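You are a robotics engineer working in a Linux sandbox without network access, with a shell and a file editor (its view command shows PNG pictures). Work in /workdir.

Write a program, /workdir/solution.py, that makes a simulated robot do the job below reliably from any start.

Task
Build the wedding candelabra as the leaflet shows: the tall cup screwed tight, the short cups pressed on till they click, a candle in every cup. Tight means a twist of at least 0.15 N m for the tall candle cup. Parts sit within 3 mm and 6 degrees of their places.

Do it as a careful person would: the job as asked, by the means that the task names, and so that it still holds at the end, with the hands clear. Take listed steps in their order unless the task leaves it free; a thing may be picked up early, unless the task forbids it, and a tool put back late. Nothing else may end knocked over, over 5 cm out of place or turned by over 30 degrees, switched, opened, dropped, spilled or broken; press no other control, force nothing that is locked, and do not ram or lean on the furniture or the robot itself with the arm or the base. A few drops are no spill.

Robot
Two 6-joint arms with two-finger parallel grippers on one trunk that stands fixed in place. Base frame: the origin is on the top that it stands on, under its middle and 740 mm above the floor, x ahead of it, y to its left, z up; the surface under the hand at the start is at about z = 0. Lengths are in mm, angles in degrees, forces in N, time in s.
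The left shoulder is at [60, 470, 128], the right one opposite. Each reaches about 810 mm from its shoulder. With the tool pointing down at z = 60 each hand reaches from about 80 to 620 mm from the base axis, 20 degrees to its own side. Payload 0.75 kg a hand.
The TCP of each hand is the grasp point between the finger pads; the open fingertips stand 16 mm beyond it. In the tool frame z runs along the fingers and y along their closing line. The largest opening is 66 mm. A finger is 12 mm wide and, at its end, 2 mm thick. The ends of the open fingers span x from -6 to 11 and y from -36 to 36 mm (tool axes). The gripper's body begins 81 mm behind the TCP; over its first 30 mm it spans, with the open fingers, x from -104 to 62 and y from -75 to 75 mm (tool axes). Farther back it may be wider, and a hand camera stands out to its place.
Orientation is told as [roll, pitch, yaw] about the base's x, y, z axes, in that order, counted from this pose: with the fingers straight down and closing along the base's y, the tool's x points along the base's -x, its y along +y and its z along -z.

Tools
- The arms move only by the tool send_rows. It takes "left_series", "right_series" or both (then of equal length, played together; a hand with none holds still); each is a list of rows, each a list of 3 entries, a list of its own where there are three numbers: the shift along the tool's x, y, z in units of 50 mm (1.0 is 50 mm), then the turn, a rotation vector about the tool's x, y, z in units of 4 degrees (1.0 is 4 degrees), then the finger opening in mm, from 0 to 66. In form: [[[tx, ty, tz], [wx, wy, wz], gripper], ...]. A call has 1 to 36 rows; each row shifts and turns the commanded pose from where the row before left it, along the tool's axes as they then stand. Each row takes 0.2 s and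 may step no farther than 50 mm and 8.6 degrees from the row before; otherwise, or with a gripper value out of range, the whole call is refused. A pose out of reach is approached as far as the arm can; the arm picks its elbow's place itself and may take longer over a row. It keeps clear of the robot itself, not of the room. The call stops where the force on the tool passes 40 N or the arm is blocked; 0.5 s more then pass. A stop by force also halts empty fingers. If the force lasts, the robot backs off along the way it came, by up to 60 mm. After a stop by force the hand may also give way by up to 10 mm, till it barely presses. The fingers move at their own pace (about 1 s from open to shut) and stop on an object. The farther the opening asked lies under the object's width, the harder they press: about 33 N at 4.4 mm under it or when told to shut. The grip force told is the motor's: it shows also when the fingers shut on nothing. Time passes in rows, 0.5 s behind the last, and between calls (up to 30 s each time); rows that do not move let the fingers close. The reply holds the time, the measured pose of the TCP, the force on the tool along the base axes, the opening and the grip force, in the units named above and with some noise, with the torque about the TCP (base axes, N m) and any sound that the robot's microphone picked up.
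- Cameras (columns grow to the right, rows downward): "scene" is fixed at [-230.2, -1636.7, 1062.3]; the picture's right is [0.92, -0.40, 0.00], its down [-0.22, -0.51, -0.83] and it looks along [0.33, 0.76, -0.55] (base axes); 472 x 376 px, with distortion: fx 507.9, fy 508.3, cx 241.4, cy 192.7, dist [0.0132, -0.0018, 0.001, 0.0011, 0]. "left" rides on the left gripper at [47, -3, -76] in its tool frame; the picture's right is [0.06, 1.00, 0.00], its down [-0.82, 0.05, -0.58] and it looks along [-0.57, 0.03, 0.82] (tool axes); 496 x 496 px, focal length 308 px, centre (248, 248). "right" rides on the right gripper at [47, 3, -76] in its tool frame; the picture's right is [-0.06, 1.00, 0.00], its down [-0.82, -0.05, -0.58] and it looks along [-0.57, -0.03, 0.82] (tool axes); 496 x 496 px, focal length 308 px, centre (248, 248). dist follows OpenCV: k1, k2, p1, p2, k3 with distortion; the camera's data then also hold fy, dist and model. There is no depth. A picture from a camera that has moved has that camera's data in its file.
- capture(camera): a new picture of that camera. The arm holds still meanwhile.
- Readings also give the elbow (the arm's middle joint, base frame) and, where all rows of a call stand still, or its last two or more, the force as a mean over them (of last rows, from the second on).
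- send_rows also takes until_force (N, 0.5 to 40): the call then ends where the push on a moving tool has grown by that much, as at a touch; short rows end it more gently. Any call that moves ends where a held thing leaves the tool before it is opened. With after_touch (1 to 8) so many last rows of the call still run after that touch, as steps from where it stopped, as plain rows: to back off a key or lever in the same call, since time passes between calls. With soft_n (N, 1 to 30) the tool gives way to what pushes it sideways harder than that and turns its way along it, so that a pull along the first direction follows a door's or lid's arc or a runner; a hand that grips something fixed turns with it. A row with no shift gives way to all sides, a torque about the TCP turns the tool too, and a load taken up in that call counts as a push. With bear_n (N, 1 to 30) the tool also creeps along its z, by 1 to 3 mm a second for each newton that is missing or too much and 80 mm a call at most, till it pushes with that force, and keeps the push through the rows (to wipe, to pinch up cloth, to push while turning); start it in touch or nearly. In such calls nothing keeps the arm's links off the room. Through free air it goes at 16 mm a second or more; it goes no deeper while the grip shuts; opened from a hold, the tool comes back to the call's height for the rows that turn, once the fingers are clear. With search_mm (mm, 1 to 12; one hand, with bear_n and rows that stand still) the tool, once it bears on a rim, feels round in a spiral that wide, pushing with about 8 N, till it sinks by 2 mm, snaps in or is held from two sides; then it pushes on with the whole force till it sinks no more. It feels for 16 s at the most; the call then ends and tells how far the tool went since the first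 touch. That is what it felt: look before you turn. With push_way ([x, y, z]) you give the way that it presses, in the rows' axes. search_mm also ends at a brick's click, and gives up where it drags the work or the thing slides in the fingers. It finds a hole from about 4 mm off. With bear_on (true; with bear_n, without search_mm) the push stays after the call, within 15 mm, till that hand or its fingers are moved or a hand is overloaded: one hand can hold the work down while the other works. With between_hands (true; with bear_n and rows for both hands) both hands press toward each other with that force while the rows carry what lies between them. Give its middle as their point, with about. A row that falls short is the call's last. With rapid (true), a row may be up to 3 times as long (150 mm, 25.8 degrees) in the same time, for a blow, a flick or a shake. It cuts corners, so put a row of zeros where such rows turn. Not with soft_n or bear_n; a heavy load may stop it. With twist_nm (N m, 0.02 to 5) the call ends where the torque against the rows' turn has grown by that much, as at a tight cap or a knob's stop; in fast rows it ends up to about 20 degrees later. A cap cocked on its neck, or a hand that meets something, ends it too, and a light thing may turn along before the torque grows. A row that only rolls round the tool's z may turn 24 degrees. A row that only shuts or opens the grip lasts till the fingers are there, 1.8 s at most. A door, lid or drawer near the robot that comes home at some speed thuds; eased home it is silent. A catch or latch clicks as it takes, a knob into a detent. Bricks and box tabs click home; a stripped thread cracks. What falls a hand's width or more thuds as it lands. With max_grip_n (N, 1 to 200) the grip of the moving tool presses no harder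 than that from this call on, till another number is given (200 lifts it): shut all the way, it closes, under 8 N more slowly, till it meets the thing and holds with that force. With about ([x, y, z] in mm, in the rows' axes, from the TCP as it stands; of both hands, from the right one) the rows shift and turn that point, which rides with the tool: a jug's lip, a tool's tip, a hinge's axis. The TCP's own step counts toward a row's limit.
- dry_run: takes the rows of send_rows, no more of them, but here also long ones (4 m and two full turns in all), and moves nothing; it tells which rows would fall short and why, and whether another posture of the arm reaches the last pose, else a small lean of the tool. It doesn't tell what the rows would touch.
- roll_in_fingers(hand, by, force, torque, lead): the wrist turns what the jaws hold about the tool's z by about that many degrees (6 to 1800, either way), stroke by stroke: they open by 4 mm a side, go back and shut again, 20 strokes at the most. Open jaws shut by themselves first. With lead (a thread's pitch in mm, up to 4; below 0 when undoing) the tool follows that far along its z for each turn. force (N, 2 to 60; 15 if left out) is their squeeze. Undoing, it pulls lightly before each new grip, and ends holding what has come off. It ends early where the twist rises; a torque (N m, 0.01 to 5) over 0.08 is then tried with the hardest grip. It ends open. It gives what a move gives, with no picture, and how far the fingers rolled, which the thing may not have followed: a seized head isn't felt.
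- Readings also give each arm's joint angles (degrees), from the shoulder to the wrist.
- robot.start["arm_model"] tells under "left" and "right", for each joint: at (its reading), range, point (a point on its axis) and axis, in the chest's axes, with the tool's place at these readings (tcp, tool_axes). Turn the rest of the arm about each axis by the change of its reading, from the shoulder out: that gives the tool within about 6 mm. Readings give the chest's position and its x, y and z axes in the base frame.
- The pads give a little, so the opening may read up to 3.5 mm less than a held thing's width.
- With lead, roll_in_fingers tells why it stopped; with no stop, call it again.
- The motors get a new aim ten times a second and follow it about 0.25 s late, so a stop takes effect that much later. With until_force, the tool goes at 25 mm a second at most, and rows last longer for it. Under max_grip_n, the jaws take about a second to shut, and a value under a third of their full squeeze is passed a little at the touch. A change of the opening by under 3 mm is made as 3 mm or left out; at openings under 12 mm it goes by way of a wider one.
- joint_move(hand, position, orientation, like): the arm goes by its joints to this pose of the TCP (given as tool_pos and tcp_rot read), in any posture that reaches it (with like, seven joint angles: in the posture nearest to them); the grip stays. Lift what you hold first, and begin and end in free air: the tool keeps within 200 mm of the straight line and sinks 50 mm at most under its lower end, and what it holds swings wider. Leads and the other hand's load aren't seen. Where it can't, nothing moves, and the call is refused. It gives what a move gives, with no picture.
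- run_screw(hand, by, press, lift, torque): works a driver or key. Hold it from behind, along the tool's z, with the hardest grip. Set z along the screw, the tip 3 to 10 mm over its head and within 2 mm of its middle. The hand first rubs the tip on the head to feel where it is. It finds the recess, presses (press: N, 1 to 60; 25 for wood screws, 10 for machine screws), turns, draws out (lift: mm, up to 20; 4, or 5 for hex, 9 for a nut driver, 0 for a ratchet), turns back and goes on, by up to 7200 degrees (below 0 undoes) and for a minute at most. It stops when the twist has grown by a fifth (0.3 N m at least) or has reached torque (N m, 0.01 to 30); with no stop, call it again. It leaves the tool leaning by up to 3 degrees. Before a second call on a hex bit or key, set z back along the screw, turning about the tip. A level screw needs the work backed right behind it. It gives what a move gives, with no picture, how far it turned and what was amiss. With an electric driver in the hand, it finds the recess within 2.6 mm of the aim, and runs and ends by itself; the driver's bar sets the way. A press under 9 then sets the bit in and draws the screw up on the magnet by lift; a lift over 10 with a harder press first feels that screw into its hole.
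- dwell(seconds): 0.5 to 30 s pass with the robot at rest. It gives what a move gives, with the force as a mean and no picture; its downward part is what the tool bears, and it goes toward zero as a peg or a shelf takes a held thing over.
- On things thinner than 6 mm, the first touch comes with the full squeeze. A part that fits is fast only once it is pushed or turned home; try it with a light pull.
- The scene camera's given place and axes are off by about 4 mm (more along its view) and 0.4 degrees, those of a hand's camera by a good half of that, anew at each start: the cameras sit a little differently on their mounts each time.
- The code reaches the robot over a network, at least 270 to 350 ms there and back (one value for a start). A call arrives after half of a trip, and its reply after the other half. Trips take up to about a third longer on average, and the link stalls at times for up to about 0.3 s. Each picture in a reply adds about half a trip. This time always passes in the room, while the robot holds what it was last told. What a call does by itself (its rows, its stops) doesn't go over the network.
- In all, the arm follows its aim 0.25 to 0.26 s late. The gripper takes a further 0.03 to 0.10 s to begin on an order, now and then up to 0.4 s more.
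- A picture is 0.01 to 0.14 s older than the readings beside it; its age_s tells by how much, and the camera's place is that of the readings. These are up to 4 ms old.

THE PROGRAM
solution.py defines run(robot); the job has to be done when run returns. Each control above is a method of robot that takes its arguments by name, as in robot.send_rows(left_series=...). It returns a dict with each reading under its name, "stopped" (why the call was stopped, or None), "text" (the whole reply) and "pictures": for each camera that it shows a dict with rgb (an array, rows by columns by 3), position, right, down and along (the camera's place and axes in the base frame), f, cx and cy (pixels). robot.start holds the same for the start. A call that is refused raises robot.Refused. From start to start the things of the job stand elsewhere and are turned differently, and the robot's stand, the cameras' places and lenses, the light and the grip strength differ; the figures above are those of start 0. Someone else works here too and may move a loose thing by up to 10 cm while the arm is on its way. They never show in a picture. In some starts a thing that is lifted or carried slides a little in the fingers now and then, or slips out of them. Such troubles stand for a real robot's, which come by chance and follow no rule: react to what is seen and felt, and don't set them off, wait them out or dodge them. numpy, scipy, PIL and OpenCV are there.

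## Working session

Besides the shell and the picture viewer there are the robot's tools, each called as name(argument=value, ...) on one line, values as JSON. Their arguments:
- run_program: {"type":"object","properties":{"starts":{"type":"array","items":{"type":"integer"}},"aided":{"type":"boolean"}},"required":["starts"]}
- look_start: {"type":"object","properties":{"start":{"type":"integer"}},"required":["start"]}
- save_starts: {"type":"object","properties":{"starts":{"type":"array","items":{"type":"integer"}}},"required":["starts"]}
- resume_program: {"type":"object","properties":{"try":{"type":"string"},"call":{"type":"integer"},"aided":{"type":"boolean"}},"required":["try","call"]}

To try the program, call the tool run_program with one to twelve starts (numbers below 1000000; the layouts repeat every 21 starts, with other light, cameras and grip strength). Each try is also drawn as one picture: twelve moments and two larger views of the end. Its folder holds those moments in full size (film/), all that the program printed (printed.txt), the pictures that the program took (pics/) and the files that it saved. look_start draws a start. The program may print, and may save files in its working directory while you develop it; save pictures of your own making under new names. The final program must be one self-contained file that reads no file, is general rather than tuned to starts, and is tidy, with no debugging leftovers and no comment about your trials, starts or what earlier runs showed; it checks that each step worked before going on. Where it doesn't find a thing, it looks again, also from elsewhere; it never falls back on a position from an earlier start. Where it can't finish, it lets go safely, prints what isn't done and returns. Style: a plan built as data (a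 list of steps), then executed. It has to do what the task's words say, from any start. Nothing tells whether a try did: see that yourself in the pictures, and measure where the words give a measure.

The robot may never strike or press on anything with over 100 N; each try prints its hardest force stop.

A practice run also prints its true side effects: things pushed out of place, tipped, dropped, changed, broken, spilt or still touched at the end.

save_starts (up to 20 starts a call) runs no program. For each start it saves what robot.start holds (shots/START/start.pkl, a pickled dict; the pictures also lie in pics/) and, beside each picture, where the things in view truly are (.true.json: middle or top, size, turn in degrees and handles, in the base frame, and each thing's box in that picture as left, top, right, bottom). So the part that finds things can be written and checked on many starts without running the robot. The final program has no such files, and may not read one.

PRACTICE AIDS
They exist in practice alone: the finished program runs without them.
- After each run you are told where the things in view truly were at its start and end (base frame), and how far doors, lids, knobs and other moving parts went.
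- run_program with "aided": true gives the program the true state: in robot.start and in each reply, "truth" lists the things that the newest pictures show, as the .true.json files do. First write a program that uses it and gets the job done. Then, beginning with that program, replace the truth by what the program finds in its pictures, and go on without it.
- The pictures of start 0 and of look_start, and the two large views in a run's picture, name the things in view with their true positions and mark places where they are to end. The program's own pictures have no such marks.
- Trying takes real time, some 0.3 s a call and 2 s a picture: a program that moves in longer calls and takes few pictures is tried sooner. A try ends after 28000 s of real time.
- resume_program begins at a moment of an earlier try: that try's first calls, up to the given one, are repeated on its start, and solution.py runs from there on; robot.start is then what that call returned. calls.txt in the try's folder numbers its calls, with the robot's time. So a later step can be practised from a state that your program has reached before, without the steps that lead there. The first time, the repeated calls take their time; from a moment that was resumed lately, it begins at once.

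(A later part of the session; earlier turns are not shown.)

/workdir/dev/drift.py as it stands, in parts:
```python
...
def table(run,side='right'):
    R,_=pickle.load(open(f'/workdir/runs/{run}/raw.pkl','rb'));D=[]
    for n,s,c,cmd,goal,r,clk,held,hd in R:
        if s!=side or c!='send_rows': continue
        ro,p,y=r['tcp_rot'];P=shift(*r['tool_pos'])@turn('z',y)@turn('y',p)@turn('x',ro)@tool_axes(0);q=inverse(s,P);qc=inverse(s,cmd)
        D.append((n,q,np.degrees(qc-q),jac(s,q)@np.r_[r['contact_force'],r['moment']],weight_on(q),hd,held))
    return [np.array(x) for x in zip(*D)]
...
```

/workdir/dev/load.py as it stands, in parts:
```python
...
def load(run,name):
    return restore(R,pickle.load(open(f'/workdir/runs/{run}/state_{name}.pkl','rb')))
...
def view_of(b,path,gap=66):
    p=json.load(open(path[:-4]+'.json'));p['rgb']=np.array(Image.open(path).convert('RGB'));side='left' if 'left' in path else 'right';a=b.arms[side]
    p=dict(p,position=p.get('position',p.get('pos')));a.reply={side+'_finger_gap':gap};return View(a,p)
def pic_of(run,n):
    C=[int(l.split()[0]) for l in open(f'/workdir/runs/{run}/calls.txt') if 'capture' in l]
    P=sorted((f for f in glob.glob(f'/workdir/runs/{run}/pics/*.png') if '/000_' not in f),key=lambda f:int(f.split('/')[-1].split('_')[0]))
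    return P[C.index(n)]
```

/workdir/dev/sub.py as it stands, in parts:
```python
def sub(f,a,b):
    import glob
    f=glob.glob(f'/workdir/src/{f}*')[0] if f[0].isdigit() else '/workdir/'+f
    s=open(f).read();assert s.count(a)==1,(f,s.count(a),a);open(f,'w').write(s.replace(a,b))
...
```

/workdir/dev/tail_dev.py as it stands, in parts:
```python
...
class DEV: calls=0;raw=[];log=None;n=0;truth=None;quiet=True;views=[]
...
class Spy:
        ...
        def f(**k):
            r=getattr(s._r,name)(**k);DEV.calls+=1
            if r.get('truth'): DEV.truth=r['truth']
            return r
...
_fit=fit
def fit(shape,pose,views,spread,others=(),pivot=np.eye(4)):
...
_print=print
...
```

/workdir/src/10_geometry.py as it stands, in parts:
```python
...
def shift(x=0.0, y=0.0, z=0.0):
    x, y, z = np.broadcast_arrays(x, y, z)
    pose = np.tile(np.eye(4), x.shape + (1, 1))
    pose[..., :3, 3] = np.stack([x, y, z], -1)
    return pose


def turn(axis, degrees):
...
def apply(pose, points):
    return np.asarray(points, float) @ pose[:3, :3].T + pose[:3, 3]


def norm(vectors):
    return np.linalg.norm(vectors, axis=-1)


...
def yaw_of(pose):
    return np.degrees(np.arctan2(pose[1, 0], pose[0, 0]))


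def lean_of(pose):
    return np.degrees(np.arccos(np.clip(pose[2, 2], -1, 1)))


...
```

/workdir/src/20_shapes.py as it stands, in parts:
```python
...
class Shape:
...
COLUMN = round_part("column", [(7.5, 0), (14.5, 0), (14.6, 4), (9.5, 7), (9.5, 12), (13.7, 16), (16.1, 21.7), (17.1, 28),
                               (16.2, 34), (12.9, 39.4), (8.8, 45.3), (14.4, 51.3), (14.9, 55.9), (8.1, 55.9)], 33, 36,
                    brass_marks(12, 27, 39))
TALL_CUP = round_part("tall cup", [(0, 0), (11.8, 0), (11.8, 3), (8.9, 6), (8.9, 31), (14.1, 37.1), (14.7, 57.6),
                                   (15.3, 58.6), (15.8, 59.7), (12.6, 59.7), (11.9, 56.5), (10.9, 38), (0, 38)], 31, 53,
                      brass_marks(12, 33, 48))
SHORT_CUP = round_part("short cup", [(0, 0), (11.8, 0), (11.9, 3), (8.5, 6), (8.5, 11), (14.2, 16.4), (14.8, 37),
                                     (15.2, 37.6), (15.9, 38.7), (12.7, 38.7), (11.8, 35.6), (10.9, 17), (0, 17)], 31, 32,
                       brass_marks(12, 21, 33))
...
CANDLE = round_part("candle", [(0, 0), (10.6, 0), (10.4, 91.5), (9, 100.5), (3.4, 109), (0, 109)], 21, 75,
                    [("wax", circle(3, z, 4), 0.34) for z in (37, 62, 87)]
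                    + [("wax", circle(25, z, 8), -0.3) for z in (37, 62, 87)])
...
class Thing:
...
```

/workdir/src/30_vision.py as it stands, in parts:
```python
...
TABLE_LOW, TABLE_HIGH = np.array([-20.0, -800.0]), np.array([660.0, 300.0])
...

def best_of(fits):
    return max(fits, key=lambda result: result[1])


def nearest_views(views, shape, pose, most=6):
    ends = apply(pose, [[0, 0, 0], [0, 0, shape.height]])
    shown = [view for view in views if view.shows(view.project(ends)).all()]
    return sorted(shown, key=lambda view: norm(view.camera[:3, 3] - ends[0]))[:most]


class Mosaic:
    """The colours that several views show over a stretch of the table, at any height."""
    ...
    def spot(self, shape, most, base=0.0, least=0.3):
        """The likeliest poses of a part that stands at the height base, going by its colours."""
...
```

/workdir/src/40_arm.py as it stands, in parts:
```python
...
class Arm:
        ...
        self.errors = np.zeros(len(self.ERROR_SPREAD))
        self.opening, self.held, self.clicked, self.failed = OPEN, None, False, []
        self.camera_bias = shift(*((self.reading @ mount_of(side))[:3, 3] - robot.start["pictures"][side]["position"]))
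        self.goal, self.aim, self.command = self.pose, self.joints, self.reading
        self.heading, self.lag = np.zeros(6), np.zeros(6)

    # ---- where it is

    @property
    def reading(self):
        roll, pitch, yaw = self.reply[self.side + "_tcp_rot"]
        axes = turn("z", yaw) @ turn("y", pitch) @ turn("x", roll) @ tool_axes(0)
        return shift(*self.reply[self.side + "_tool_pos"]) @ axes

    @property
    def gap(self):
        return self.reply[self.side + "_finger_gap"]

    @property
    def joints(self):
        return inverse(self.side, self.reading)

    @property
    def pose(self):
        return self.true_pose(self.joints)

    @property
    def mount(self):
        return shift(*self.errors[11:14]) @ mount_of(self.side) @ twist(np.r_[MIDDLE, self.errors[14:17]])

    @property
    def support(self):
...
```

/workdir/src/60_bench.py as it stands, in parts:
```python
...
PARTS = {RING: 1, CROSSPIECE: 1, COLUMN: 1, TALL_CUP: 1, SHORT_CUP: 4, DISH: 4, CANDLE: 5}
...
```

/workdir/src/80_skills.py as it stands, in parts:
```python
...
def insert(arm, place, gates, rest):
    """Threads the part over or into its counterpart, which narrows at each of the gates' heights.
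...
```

```bash
cd /workdir && ls runs/029_start21 | grep -v fit; grep -a -v "   fit" runs/029_start21/log.txt | sed -n '/STEP 3/,$p' | grep -a -v "^#[0-9]* [rl] n" | cut -c1-250 | head -60; grep -a "   fit.*\(tall\|short\|column\)" runs/029_start21/log.txt | awk '{print}' | tail -n 40 | sort -k4 | grep -a "q0.[4-9]" | cut -c1-200 | head -20
```

```text
calls.txt
film
film.png
log.txt
pics
printed.txt
raw.pkl
solution.py
state_0.pkl
state_1.pkl
state_2.pkl
state_survey.pkl
STEP 3 tall cup clock 561.8
#362 look ('ble plinth', [360.0, -330.0, 58.0], -90.0, 0) ('bra column', [360.0, -329.0, 62.0], -122.0, 0) ('crosspiece', [360.0, -329.0, 108.0], -2.0, 0)
#364 look ('drip dish', [187.0, -331.0, 7.0], 112.0, 0) ('ble plinth', [360.0, -330.0, 58.0], -90.0, 0) ('bra column', [360.0, -329.0, 62.0], -122.0, 0)
>> take tall cup right [  67.4 -631.2    0.0] [-87.4 161.4  53.0  -2.6   0.0   0.0] -> [ 25.4 328.0 157.0   2.9   0.0  -0.0] cost 0.0
#367 look ('candle cup', [72.0, -632.0, 30.0], 158.0, 0) ('drip dish', [187.0, -331.0, 7.0], 112.0, 0) ('candle cup', [394.0, -535.0, 20.0], -136.0, 0)
>> sight_seat 
#376 look ('candle cup', [73.0, -633.0, 72.0], 160.0, 0) ('drip dish', [187.0, -331.0, 7.0], 112.0, 0) ('candle cup', [394.0, -535.0, 20.0], -136.0, 0)
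     stopped in row 13 (right hand): the held thing left the tool; the commanded pose is now the measured one
!! tall cup: the right arm stopped short: stopped in row 13 (right hand): the held thing left the tool; the commanded pose is now the measured one
>> back_off 
#383 look ('ble plinth', [360.0, -330.0, 58.0], -90.0, 0) ('bra column', [360.0, -329.0, 62.0], -122.0, 0) ('crosspiece', [360.0, -329.0, 108.0], -2.0, 0)
#385 look ('drip dish', [187.0, -331.0, 7.0], 112.0, 0) ('ble plinth', [360.0, -330.0, 58.0], -90.0, 0) ('bra column', [360.0, -329.0, 62.0], -122.0, 0)
#387 look ('candle cup', [171.0, -648.0, 14.0], -83.0, 86) ('candle cup', [394.0, -535.0, 20.0], -136.0, 0) ('drip dish', [187.0, -331.0, 7.0], 112.0, 0)
#389 look ('candle cup', [171.0, -648.0, 14.0], -83.0, 86) ('candle cup', [394.0, -535.0, 20.0], -136.0, 0) ('drip dish', [187.0, -331.0, 7.0], 112.0, 0)
#391 look ('candle cup', [171.0, -648.0, 14.0], -83.0, 86) ('candle cup', [394.0, -535.0, 20.0], -136.0, 0) ('drip dish', [187.0, -331.0, 7.0], 112.0, 0)
#393 look ('candle cup', [171.0, -648.0, 14.0], -83.0, 86) ('candle cup', [394.0, -535.0, 20.0], -136.0, 0) ('drip dish', [187.0, -331.0, 7.0], 112.0, 0)
#395 look ('candle cup', [171.0, -648.0, 14.0], -83.0, 86) ('candle cup', [394.0, -535.0, 20.0], -136.0, 0) ('drip dish', [187.0, -331.0, 7.0], 112.0, 0)
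#397 look ('candle cup', [171.0, -648.0, 14.0], -83.0, 86) ('candle cup', [394.0, -535.0, 20.0], -136.0, 0) ('drip dish', [187.0, -331.0, 7.0], 112.0, 0)
#399 look ('candle cup', [171.0, -648.0, 14.0], -83.0, 86) ('candle cup', [394.0, -535.0, 20.0], -136.0, 0) ('drip dish', [187.0, -331.0, 7.0], 112.0, 0)
#401 look ('candle cup', [171.0, -648.0, 14.0], -83.0, 86) ('candle cup', [394.0, -535.0, 20.0], -136.0, 0) ('ble plinth', [360.0, -330.0, 58.0], -90.0, 0)
#403 look ('ble plinth', [360.0, -330.0, 58.0], -90.0, 0) ('bra column', [360.0, -329.0, 62.0], -122.0, 0) ('crosspiece', [360.0, -329.0, 108.0], -2.0, 0)
#405 look ('ble plinth', [360.0, -330.0, 58.0], -90.0, 0) ('bra column', [360.0, -329.0, 62.0], -122.0, 0) ('crosspiece', [360.0, -329.0, 108.0], -2.0, 0)
#407 look ('drip dish', [187.0, -331.0, 7.0], 112.0, 0) ('candle cup', [136.0, -176.0, 20.0], -161.0, 0) ('bra column', [360.0, -329.0, 62.0], -122.0, 0)
#409 look ('candle cup', [136.0, -176.0, 20.0], -161.0, 0) ('drip dish', [187.0, -331.0, 7.0], 112.0, 0) ('drip dish', [127.0, -103.0, 7.0], -112.0, 0)
#411 look ('drip dish', [236.0, -40.0, 7.0], 98.0, 0) ('drip dish', [335.0, -96.0, 7.0], -129.0, 0) ('drip dish', [127.0, -103.0, 7.0], -112.0, 0)
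#413 look ('drip dish', [236.0, -40.0, 7.0], 98.0, 0) ('drip dish', [127.0, -103.0, 7.0], -112.0, 0) ('candle cup', [136.0, -176.0, 20.0], -161.0, 0)
#415 look ('ner candle', [445.0, -205.0, 63.0], -90.0, 0) ('ner candle', [445.0, -155.0, 63.0], -90.0, 0) ('bra column', [360.0, -329.0, 62.0], -122.0, 0)
#417 look ('ner candle', [445.0, -205.0, 63.0], -90.0, 0) ('ner candle', [445.0, -155.0, 63.0], -90.0, 0) ('drip dish', [335.0, -96.0, 7.0], -129.0, 0)
#419 look ('rose ring', [362.0, -330.0, 43.0], -90.0, 0) ('ble plinth', [360.0, -330.0, 58.0], -90.0, 0) ('bra column', [360.0, -329.0, 62.0], -122.0, 0)
#421 look ('rose ring', [362.0, -330.0, 43.0], -90.0, 0) ('ble plinth', [360.0, -330.0, 58.0], -90.0, 0) ('bra column', [360.0, -329.0, 62.0], -122.0, 0)
#423 look ('candle cup', [394.0, -535.0, 20.0], -136.0, 0) ('rose ring', [362.0, -330.0, 43.0], -90.0, 0) ('ble plinth', [360.0, -330.0, 58.0], -90.0, 0)
#425 look ('candle cup', [394.0, -535.0, 20.0], -136.0, 0) ('rose ring', [362.0, -330.0, 43.0], -90.0, 0) ('ble plinth', [360.0, -330.0, 58.0], -90.0, 0)
#427 look ('candle cup', [171.0, -648.0, 14.0], -83.0, 86) ('candle cup', [394.0, -535.0, 20.0], -136.0, 0) ('ble plinth', [360.0, -330.0, 58.0], -90.0, 0)
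#429 look ('candle cup', [394.0, -535.0, 20.0], -136.0, 0) ('candle cup', [171.0, -648.0, 14.0], -83.0, 86) ('rose ring', [362.0, -330.0, 43.0], -90.0, 0)
#431 look ('drip dish', [236.0, -40.0, 7.0], 98.0, 0) ('ner candle', [445.0, -5.0, 63.0], -90.0, 0) ('ner candle', [445.0, -55.0, 63.0], -90.0, 0)
#433 look ('ner candle', [445.0, -5.0, 63.0], -90.0, 0) ('drip dish', [236.0, -40.0, 7.0], 98.0, 0) ('ner candle', [445.0, -55.0, 63.0], -90.0, 0)
#435 look ('drip dish', [236.0, -40.0, 7.0], 98.0, 0) ('drip dish', [127.0, -103.0, 7.0], -112.0, 0) ('drip dish', [335.0, -96.0, 7.0], -129.0, 0)
#437 look ('drip dish', [236.0, -40.0, 7.0], 98.0, 0) ('ner candle', [445.0, -5.0, 63.0], -90.0, 0) ('drip dish', [127.0, -103.0, 7.0], -112.0, 0)
#439 look ('drip dish', [236.0, -40.0, 7.0], 98.0, 0) ('drip dish', [127.0, -103.0, 7.0], -112.0, 0) ('candle cup', [136.0, -176.0, 20.0], -161.0, 0)
#441 look ('drip dish', [236.0, -40.0, 7.0], 98.0, 0) ('drip dish', [335.0, -96.0, 7.0], -129.0, 0) ('drip dish', [127.0, -103.0, 7.0], -112.0, 0)
#443 look ('drip dish', [236.0, -40.0, 7.0], 98.0, 0) ('drip dish', [335.0, -96.0, 7.0], -129.0, 0) ('ner candle', [445.0, -5.0, 63.0], -90.0, 0)
#445 look ('ner candle', [445.0, -5.0, 63.0], -90.0, 0) ('ner candle', [445.0, -55.0, 63.0], -90.0, 0) ('drip dish', [236.0, -40.0, 7.0], 98.0, 0)
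#447 look ('ner candle', [445.0, -5.0, 63.0], -90.0, 0) ('ner candle', [445.0, -55.0, 63.0], -90.0, 0) ('drip dish', [236.0, -40.0, 7.0], 98.0, 0)
#450 look ('ble plinth', [360.0, -330.0, 58.0], -90.0, 0) ('bra column', [360.0, -329.0, 62.0], -122.0, 0) ('crosspiece', [360.0, -329.0, 108.0], -2.0, 0)
#452 look ('drip dish', [187.0, -331.0, 7.0], 112.0, 0) ('ble plinth', [360.0, -330.0, 58.0], -90.0, 0) ('bra column', [360.0, -329.0, 62.0], -122.0, 0)
!! tall cup: no hand can bring a tall cup to its place
>> back_off 
#456 look ('ble plinth', [360.0, -330.0, 58.0], -90.0, 0) ('bra column', [360.0, -329.0, 62.0], -122.0, 0) ('crosspiece', [360.0, -329.0, 108.0], -2.0, 0)
#458 look ('drip dish', [187.0, -331.0, 7.0], 112.0, 0) ('ble plinth', [360.0, -330.0, 58.0], -90.0, 0) ('bra column', [360.0, -329.0, 62.0], -122.0, 0)
#460 look ('ble plinth', [360.0, -330.0, 58.0], -90.0, 0) ('bra column', [360.0, -329.0, 62.0], -122.0, 0) ('crosspiece', [360.0, -329.0, 108.0], -2.0, 0)
#462 look ('drip dish', [187.0, -331.0, 7.0], 112.0, 0) ('ble plinth', [360.0, -330.0, 58.0], -90.0, 0) ('bra column', [360.0, -329.0, 62.0], -122.0, 0)
!! tall cup: no hand can bring a tall cup to its place
>> back_off 
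#466 look ('ble plinth', [360.0, -330.0, 58.0], -90.0, 0) ('bra column', [360.0, -329.0, 62.0], -122.0, 0) ('crosspiece', [360.0, -329.0, 108.0], -2.0, 0)
#468 look ('drip dish', [187.0, -331.0, 7.0], 112.0, 0) ('ble plinth', [360.0, -330.0, 58.0], -90.0, 0) ('bra column', [360.0, -329.0, 62.0], -122.0, 0)
#470 look ('ble plinth', [360.0, -330.0, 58.0], -90.0, 0) ('bra column', [360.0, -329.0, 62.0], -122.0, 0) ('crosspiece', [360.0, -329.0, 108.0], -2.0, 0)
#472 look ('drip dish', [187.0, -331.0, 7.0], 112.0, 0) ('ble plinth', [360.0, -330.0, 58.0], -90.0, 0) ('bra column', [360.0, -329.0, 62.0], -122.0, 0)
!! tall cup: no hand can bring a tall cup to its place
>> back_off 
#476 look ('ble plinth', [360.0, -330.0, 58.0], -90.0, 0) ('bra column', [360.0, -329.0, 62.0], -122.0, 0) ('crosspiece', [360.0, -329.0, 108.0], -2.0, 0)
   fit242 column q0.52 d [ 1.5 -0.2 -0.0  0.0 -0.0  0.0] at [ 554.5 -431.2   -0.0] lean 0.0 yaw 0.0
   fit207 column q0.88 d [-0.4  0.9  0.4 -0.0  0.0 -0.0] at [ 355.2 -329.2   34.4] lean 0.0 yaw -0.2
   fit128 short cup q0.40 d [-2.1  0.0 -5.4  0.0  2.3  0.0] at [ 220.3 -220.4   29.4] lean 4.4 yaw 60.2
   fit221 tall cup q0.45 d [ 0.3  0.1 -6.4  0.0 -0.4  0.0] at [  69.2 -639.0   38.7] lean 7.6 yaw -89.5
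   fit125 short cup q0.45 d [-0.2 -0.0 -1.9 -0.0  3.9 -0.0] at [ 219.3 -222.3   30.7] lean 2.9 yaw 60.2
   fit218 tall cup q0.47 d [ 0.8 -0.0 -2.0 -0.0 -1.0 -0.0] at [  69.1 -639.0   39.3] lean 8.2 yaw -89.5
   fit133 short cup q0.49 d [-4.8  0.0 -4.8 -0.2 -3.7  0.0] at [ 220.1 -220.6   24.6] lean 3.5 yaw 60.3
   fit222 tall cup q0.52 d [-1.9  0.1 -4.9  0.1  0.7  0.0] at [  69.1 -633.7   36.8] lean 0.5 yaw -89.5
   fit225 tall cup q0.53 d [-3.0  0.2 -7.7 -0.0  1.1  0.0] at [  69.3 -634.3   34.6] lean 0.9 yaw -89.5
   fit240 short cup q0.54 d [-1.5 -1.6  0.0 -0.0 -0.0 -0.0] at [ 551.5 -432.6    0.0] lean 0.0 yaw -0.0
   fit223 tall cup q0.54 d [-1.6  0.2 -2.9 -0.0 -5.9  0.0] at [  69.4 -634.2   34.8] lean 0.9 yaw -89.5
   fit241 tall cup q0.54 d [-5.2  0.6  0.0 -0.0 -0.0 -0.0] at [ 547.8 -430.4    0.0] lean 0.0 yaw -0.0
   fit226 tall cup q0.56 d [-1.2  0.2 -7.5  0.1 -5.8 -0.0] at [  69.1 -634.3   34.5] lean 1.0 yaw -89.4
   fit130 short cup q0.60 d [-2.8  0.1 -3.7 -0.0 -4.8  0.0] at [ 219.5 -221.8   28.1] lean 2.5 yaw 60.3
   fit129 short cup q0.64 d [-3.7  0.0 -4.3  0.1  2.0 -0.0] at [ 219.5 -222.1   28.8] lean 2.2 yaw 60.3
   fit127 short cup q0.66 d [-2.0 -0.1  0.3  0.1 -5.0 -0.0] at [ 219.5 -222.2   29.0] lean 2.2 yaw 60.3
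   fit213 tall cup q0.75 d [ 0.4 -0.8  0.0 -0.0  0.0 -0.0] at [  67.8 -632.0    0.0] lean 0.0 yaw -0.0
   fit227 tall cup q0.86 d [ 0.0 -0.0 -0.1 -0.1  0.2 -0.0] at [  69.3 -632.2   43.0] lean 0.7 yaw -89.5
   fit216 tall cup q0.86 d [ 0.7 -0.1 -1.1 -0.2 -0.4 -0.0] at [  69.2 -632.2   43.0] lean 0.7 yaw -89.5
   fit217 tall cup q0.86 d [ 0.7 -0.1 -1.1 -0.2 -7.4  0.0] at [  69.2 -632.2   43.0] lean 0.6 yaw -89.5
```

```bash
cd /workdir && cat runs/029_start21/printed.txt | head -30; ls runs/029_start21/pics | wc -l; ls runs/029_start21/pics | tail -5; du -sh runs; df -h . | tail -1
```

```text
tall cup: the right arm stopped short: stopped in row 13 (right hand): the held thing left the tool; the commanded pose is now the measured one
tall cup: no hand can bring a tall cup to its place
tall cup: no hand can bring a tall cup to its place
tall cup: no hand can bring a tall cup to its place
tall cup: no hand can bring a tall cup to its place
tall cup: no hand can bring a tall cup to its place
tall cup: no hand can bring a tall cup to its place
Giving up: the tall cup cannot be put in its place. Not done: tall cup, far drip dish, left drip dish, right drip dish, near drip dish, far short cup, left short cup, right short cup, near short cup, far candle, left candle, middle candle, right candle, near candle.
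264
547_right.png
549_right.json
549_right.png
551_right.json
551_right.png
4.3G	runs
/dev/vda        252G  6.0G   76G   8% /
```

```bash
cd /workdir && python3 - <<'E'
import sys;sys.path.insert(0,'/workdir/dev')
from load import *
from load import _print
ims=[cv2.imread(pic_of('029_start21',n)) for n in (389,391,393,395)]
top=np.hstack(ims[:3]);f=cv2.imread('runs/029_start21/fit241.jpg');f=cv2.resize(f,(1488,496))
cv2.imwrite('/tmp/a.png',np.vstack([top,f]))
E
```

```text
(no output)
```

View /tmp/a.png

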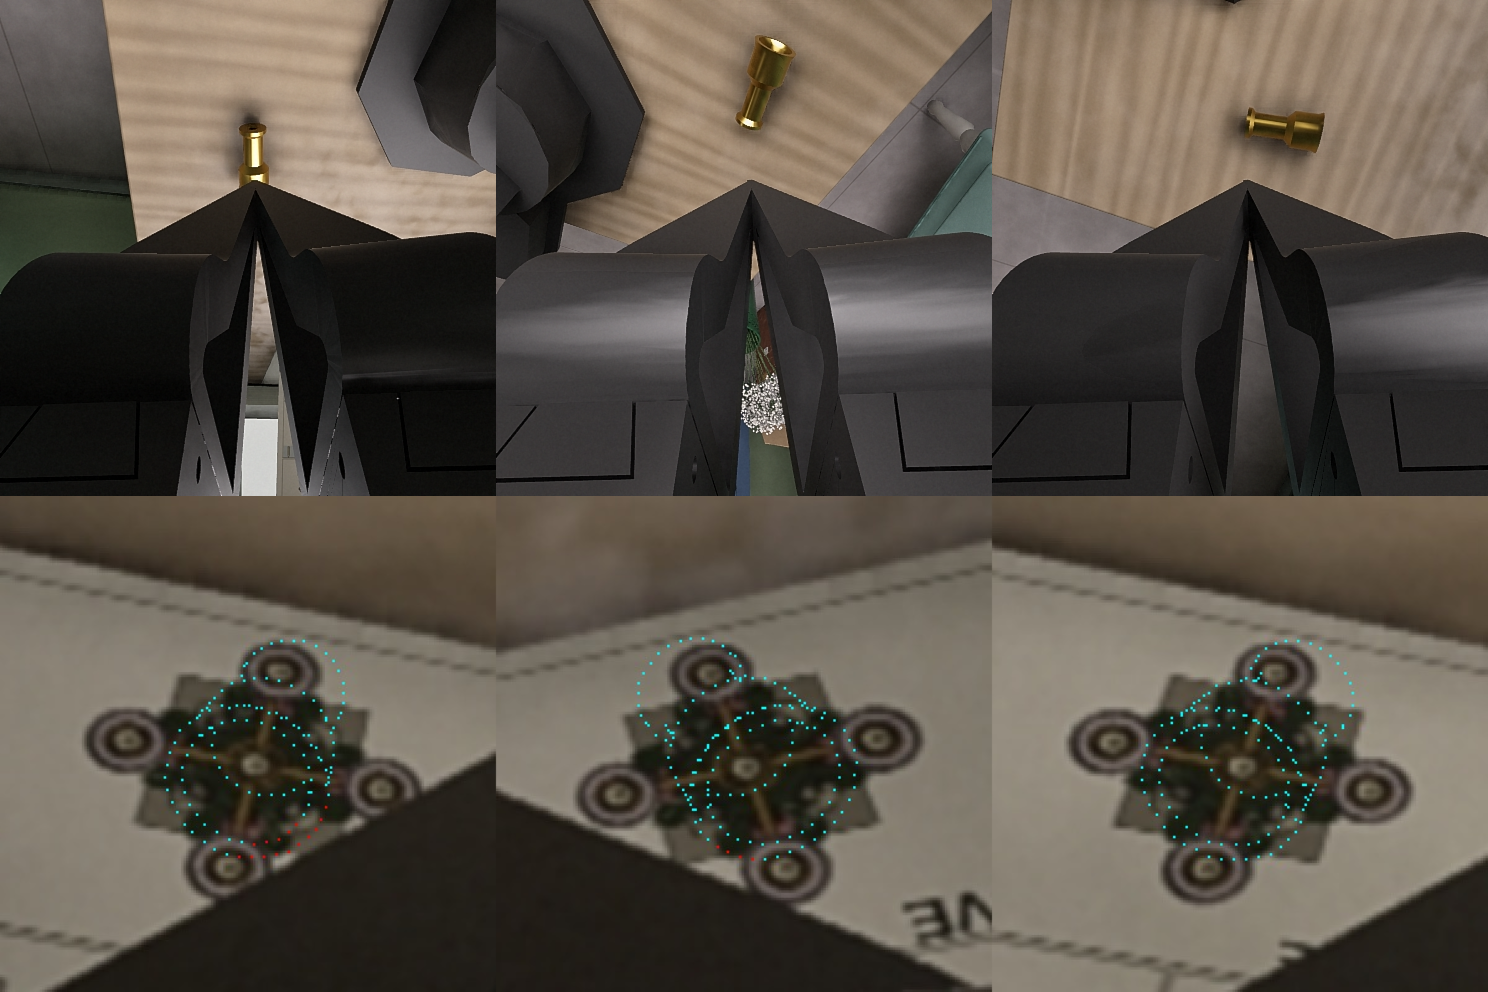

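```bash
cd /workdir && cat >> dev/load.py <<'E'
def views_of(b,run,lo,hi,gap=66):
    C=[int(l.split()[0]) for l in open(f'/workdir/runs/{run}/calls.txt') if 'capture' in l]
    P=sorted((f for f in glob.glob(f'/workdir/runs/{run}/pics/*.png') if '/000_' not in f),key=lambda f:int(f.split('/')[-1].split('_')[0]))
    return [view_of(b,p,gap) for c,p in zip(C,P) if lo<=c<=hi]
E
cat > dev/qual.py <<'E'
import sys,time;sys.path.insert(0,'/workdir/dev')
from load import *
from load import _print,_fit
for run in sys.argv[1:]:
    b=load(run,'survey');V=views_of(b,run,0,DEV.calls);m=Mosaic(V,TABLE_LOW,TABLE_HIGH);out=[];t=time.time()
    for shape in PARTS:
        T=[];F=[]
        for base in (8,0) if shape is CANDLE else (0,):
            for g,s in m.spot(shape,20,base,.15 if shape is CANDLE else .5):
                v=nearest_views(V,shape,g);p,q=_fit(shape,g,v,(4,4,0,0,0,3*bool(shape.period)))
                near=[t_ for t_ in b.things if norm(t_.xy-p[:2,3])<15]
                if any(t_.shape is shape for t_ in near):
                    if base==(8 if shape is CANDLE else 0): T.append((q,s))
                elif not near: F.append((q,s))
        out.append('%s %.2f(%.2f)/%s'%(shape.name[:6],min(T)[0],min(s for q,s in T),'%.2f(%.2f)'%max(F) if F else '-'))
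    _print(run,*out,'%.0fs'%(time.time()-t),flush=True)
E
(python3 dev/qual.py 029_start{8,10,11,12,14,16} > /tmp/q1 2>&1 &) ; python3 dev/qual.py 029_start{17,18,21,22,23,24}; sleep 5; cat /tmp/q1
```

```text
029_start17 rose r 0.68(0.81)/- crossp 0.83(0.86)/- column 0.85(0.91)/0.39(0.65) tall c 0.84(0.97)/0.38(0.58) short  0.87(0.96)/0.38(0.77) drip d 0.92(0.91)/0.28(0.53) candle 0.80(0.40)/0.25(0.35) 15s
029_start18 rose r 0.69(0.79)/- crossp 0.88(0.88)/0.23(0.53) column 0.66(0.85)/0.34(0.68) tall c 0.92(0.89)/0.34(0.60) short  0.93(0.95)/0.41(0.77) drip d 0.95(0.87)/0.26(0.53) candle 0.78(0.40)/0.53(0.25) 15s
029_start21 rose r 0.71(0.83)/- crossp 0.85(0.84)/- column 0.86(0.95)/0.52(0.54) tall c 0.63(0.96)/0.52(0.54) short  0.89(0.82)/0.53(0.52) drip d 0.94(0.94)/0.23(0.59) candle 0.76(0.51)/0.49(0.30) 14s
029_start22 rose r 0.69(0.79)/- crossp 0.79(0.83)/- column 0.75(0.87)/0.34(0.66) tall c 0.94(0.90)/0.30(0.55) short  0.84(0.94)/0.39(0.78) drip d 0.83(0.80)/0.18(0.57) candle 0.74(0.49)/0.54(0.26) 15s
029_start23 rose r 0.70(0.81)/- crossp 0.89(0.87)/- column 0.83(0.89)/0.32(0.65) tall c 0.85(0.95)/0.30(0.54) short  0.88(0.94)/0.37(0.75) drip d 0.93(0.93)/0.24(0.56) candle 0.75(0.48)/0.53(0.23) 14s
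029_start24 rose r 0.73(0.81)/- crossp 0.91(0.84)/- column 0.90(0.84)/0.31(0.64) tall c 0.88(0.92)/0.30(0.54) short  0.86(0.91)/0.35(0.74) drip d 0.87(0.86)/0.24(0.53) candle 0.70(0.33)/0.56(0.21) 14s
029_start8 rose r 0.61(0.80)/- crossp 0.74(0.87)/- column 0.79(0.87)/0.31(0.73) tall c 0.76(0.84)/0.29(0.64) short  0.84(0.92)/0.31(0.82) drip d 0.91(0.90)/0.16(0.54) candle 0.73(0.40)/0.40(0.26) 16s
029_start10 rose r 0.68(0.83)/- crossp 0.85(0.89)/- column 0.87(0.95)/0.35(0.71) tall c 0.86(0.96)/0.35(0.66) short  0.88(0.91)/0.41(0.80) drip d 0.93(0.95)/0.26(0.55) candle 0.73(0.49)/0.38(0.21) 14s
029_start11 rose r 0.64(0.81)/- crossp 0.88(0.88)/- column 0.86(0.93)/0.36(0.68) tall c 0.86(0.92)/0.33(0.56) short  0.91(0.93)/0.37(0.78) drip d 0.91(0.94)/0.27(0.54) candle 0.69(0.57)/0.45(0.20) 14s
029_start12 rose r 0.58(0.78)/- crossp 0.69(0.81)/- column 0.76(0.95)/0.28(0.62) tall c 0.71(0.92)/0.27(0.55) short  0.84(0.95)/0.30(0.75) drip d 0.86(0.84)/0.26(0.61) candle 0.76(0.42)/0.55(0.30) 15s
029_start14 rose r 0.61(0.83)/- crossp 0.84(0.85)/0.26(0.52) column 0.85(0.89)/0.31(0.67) tall c 0.85(0.96)/0.31(0.56) short  0.90(0.90)/0.33(0.79) drip d 0.94(0.91)/0.25(0.53) candle 0.75(0.53)/0.47(0.19) 15s
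029_start16 rose r 0.55(0.81)/- crossp 0.77(0.84)/- column 0.64(0.82)/0.27(0.61) tall c 0.81(0.97)/0.32(0.50) short  0.82(0.84)/0.30(0.75) drip d 0.86(0.87)/0.26(0.52) candle 0.77(0.29)/0.36(0.17) 14s
```

```bash
cd /workdir && cat dev/sub.py && git status 2>/dev/null | head -3; mkdir -p bak && cp -r src bak/src_029 && python3 - <<'E'
import sys;sys.path.insert(0,'/workdir/dev')
from sub import *
sub('20','''    @property
    def underside(self):''','''    @property
    def on_side(self):
        """Its pose when it lies along x, with its middle over the origin."""
        return shift(z=self.width / 2) @ turn("y", 90) @ shift(z=-self.height / 2)

    @property
    def toppled(self):
        """The shape by which it is spotted when it lies so."""
        colour, radius, half = self.marks[0][0], self.width / 2, self.height / 2
        axis = np.linspace((5 - half, 0, radius), (half - 5, 0, radius), 7)
        beside, beyond = (0, radius + 14, 0), np.outer((-18, 18), (1, 0, 0))
        around = np.r_[axis + beside, axis - beside, axis[[0, -1]] + beyond]
        return Shape(self.name, [], [], [(colour, axis, 1.0), (colour, around, -0.7)], period=180)

    @property
    def underside(self):''')
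sub('20','''    @property
    def bulk(self):
        """Cyl''','''    @property
    def lies(self):
        return lean_of(self.pose) > 45

    @property
    def bulk(self):
        """Cyl''')
sub('30','''def best_of(fits):''','''def fit_loose(thing, views, others=()):
    """Fits a part that stands or lies on the table."""
    shape = thing.shape
    if thing.lies:
        return fit(shape, thing.pose, views, (1, 4, 5, 7, 3, 0), others, pivot=shift(z=shape.height / 2))
    return fit(shape, thing.pose, views, (4, 4, 0, 0, 0, 3 * bool(shape.period)), others)


def best_of(fits):''')
E
cat > /tmp/t.py <<'E'
import sys,time;sys.path.insert(0,'/workdir/dev')
from load import *
from load import _print,_fit
run='029_start21';b=load(run,'2');V=views_of(b,run,388,398,0);_print(len(V))
m=Mosaic(V,np.array([0,-800.]),np.array([340,-460.]))
for shape in (TALL_CUP,SHORT_CUP,COLUMN,CANDLE):
  for g,s in m.spot(shape,3,0,.3): _print('standing',shape.name,g[:2,3],'%.2f'%s,'%.2f'%fit_loose(Thing(shape,g),V)[1])
  for g,s in m.spot(shape.toppled,3,0,.1):
    t=time.time();R=[fit_loose(Thing(shape,g@turn('z',a)@shape.on_side),V) for a in range(0,360,30)]
    p,q=best_of(R);_print(shape.name,g[:2,3],'%.0f %.2f'%(yaw_of(g),s),' '.join('%.2f'%q for _,q in R),apply(p,(0,0,shape.height/2)),'%.1f'%lean_of(p),p[:3,2]*100,'%.1fs'%(time.time()-t))
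E
python3 /tmp/t.py
```

```text
def sub(f,a,b):
    import glob
    f=glob.glob(f'/workdir/src/{f}*')[0] if f[0].isdigit() else '/workdir/'+f
    s=open(f).read();assert s.count(a)==1,(f,s.count(a),a);open(f,'w').write(s.replace(a,b))
def func(f,name,new):
    "replace a def (top-level or method) by new text"
    import glob,re
    f=glob.glob(f'/workdir/src/{f}*')[0];L=open(f).read().split('\n')
    i=[k for k,l in enumerate(L) if re.match(rf'\s*(def|class) {name}\b',l)];assert len(i)==1,(name,i);i=i[0];ind=len(L[i])-len(L[i].lstrip());j=i+1
    while j<len(L) and (not L[j].strip() or len(L[j])-len(L[j].lstrip())>ind): j+=1
    while not L[j-1].strip(): j-=1
    if not new.strip():
        while j<len(L) and not L[j].strip(): j+=1
    open(f,'w').write('\n'.join(L[:i]+(new.strip('\n').split('\n') if new.strip() else [])+L[j:]))
5
standing tall cup [ 180.0 -644.0] 0.94 0.27
tall cup [ 168.0 -650.0] 12 0.97 0.91 0.27 0.15 0.25 0.28 0.38 0.52 0.24 0.20 0.21 0.19 0.35 [ 166.4 -647.0   13.9] 86.4 [98.1 18.2  6.2] 0.7s
standing short cup [ 183.0 -644.0] 0.97 0.36
short cup [ 180.0 -644.0] 36 0.98 0.54 0.24 0.37 0.41 0.28 0.33 0.25 0.29 0.40 0.25 0.32 0.61 [ 176.8 -645.0   14.5] 86.5 [98.2 17.8  6.1] 0.7s
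standing column [ 180.0 -644.0] 0.96 0.32
column [ 168.0 -650.0] 12 0.97 0.38 0.29 0.18 0.15 0.20 0.27 0.38 0.21 0.21 0.26 0.25 0.27 [ 168.6 -648.1   14.9] 93.1 [-96.9 -24.3  -5.4] 0.9s
candle [  21.0 -527.0] 24 0.25 0.15 0.24 0.19 0.23 0.09 0.18 0.15 0.06 0.13 0.12 0.16 0.19 [  29.2 -517.5   10.6] 91.2 [48.0 87.7 -2.1] 0.4s
candle [  54.0 -530.0] 0 0.24 0.16 0.16 0.14 0.18 0.18 0.20 0.14 0.16 0.10 0.10 0.13 0.20 [  55.7 -540.3   10.7] 89.2 [ 85.7 -51.5   1.4] 0.5s
candle [  39.0 -527.0] 176 0.23 0.14 0.06 0.16 0.14 0.10 0.16 0.25 0.13 0.24 0.18 0.21 0.13 [  35.2 -519.9   10.8] 88.7 [99.8 -6.1  2.2] 0.4s
```

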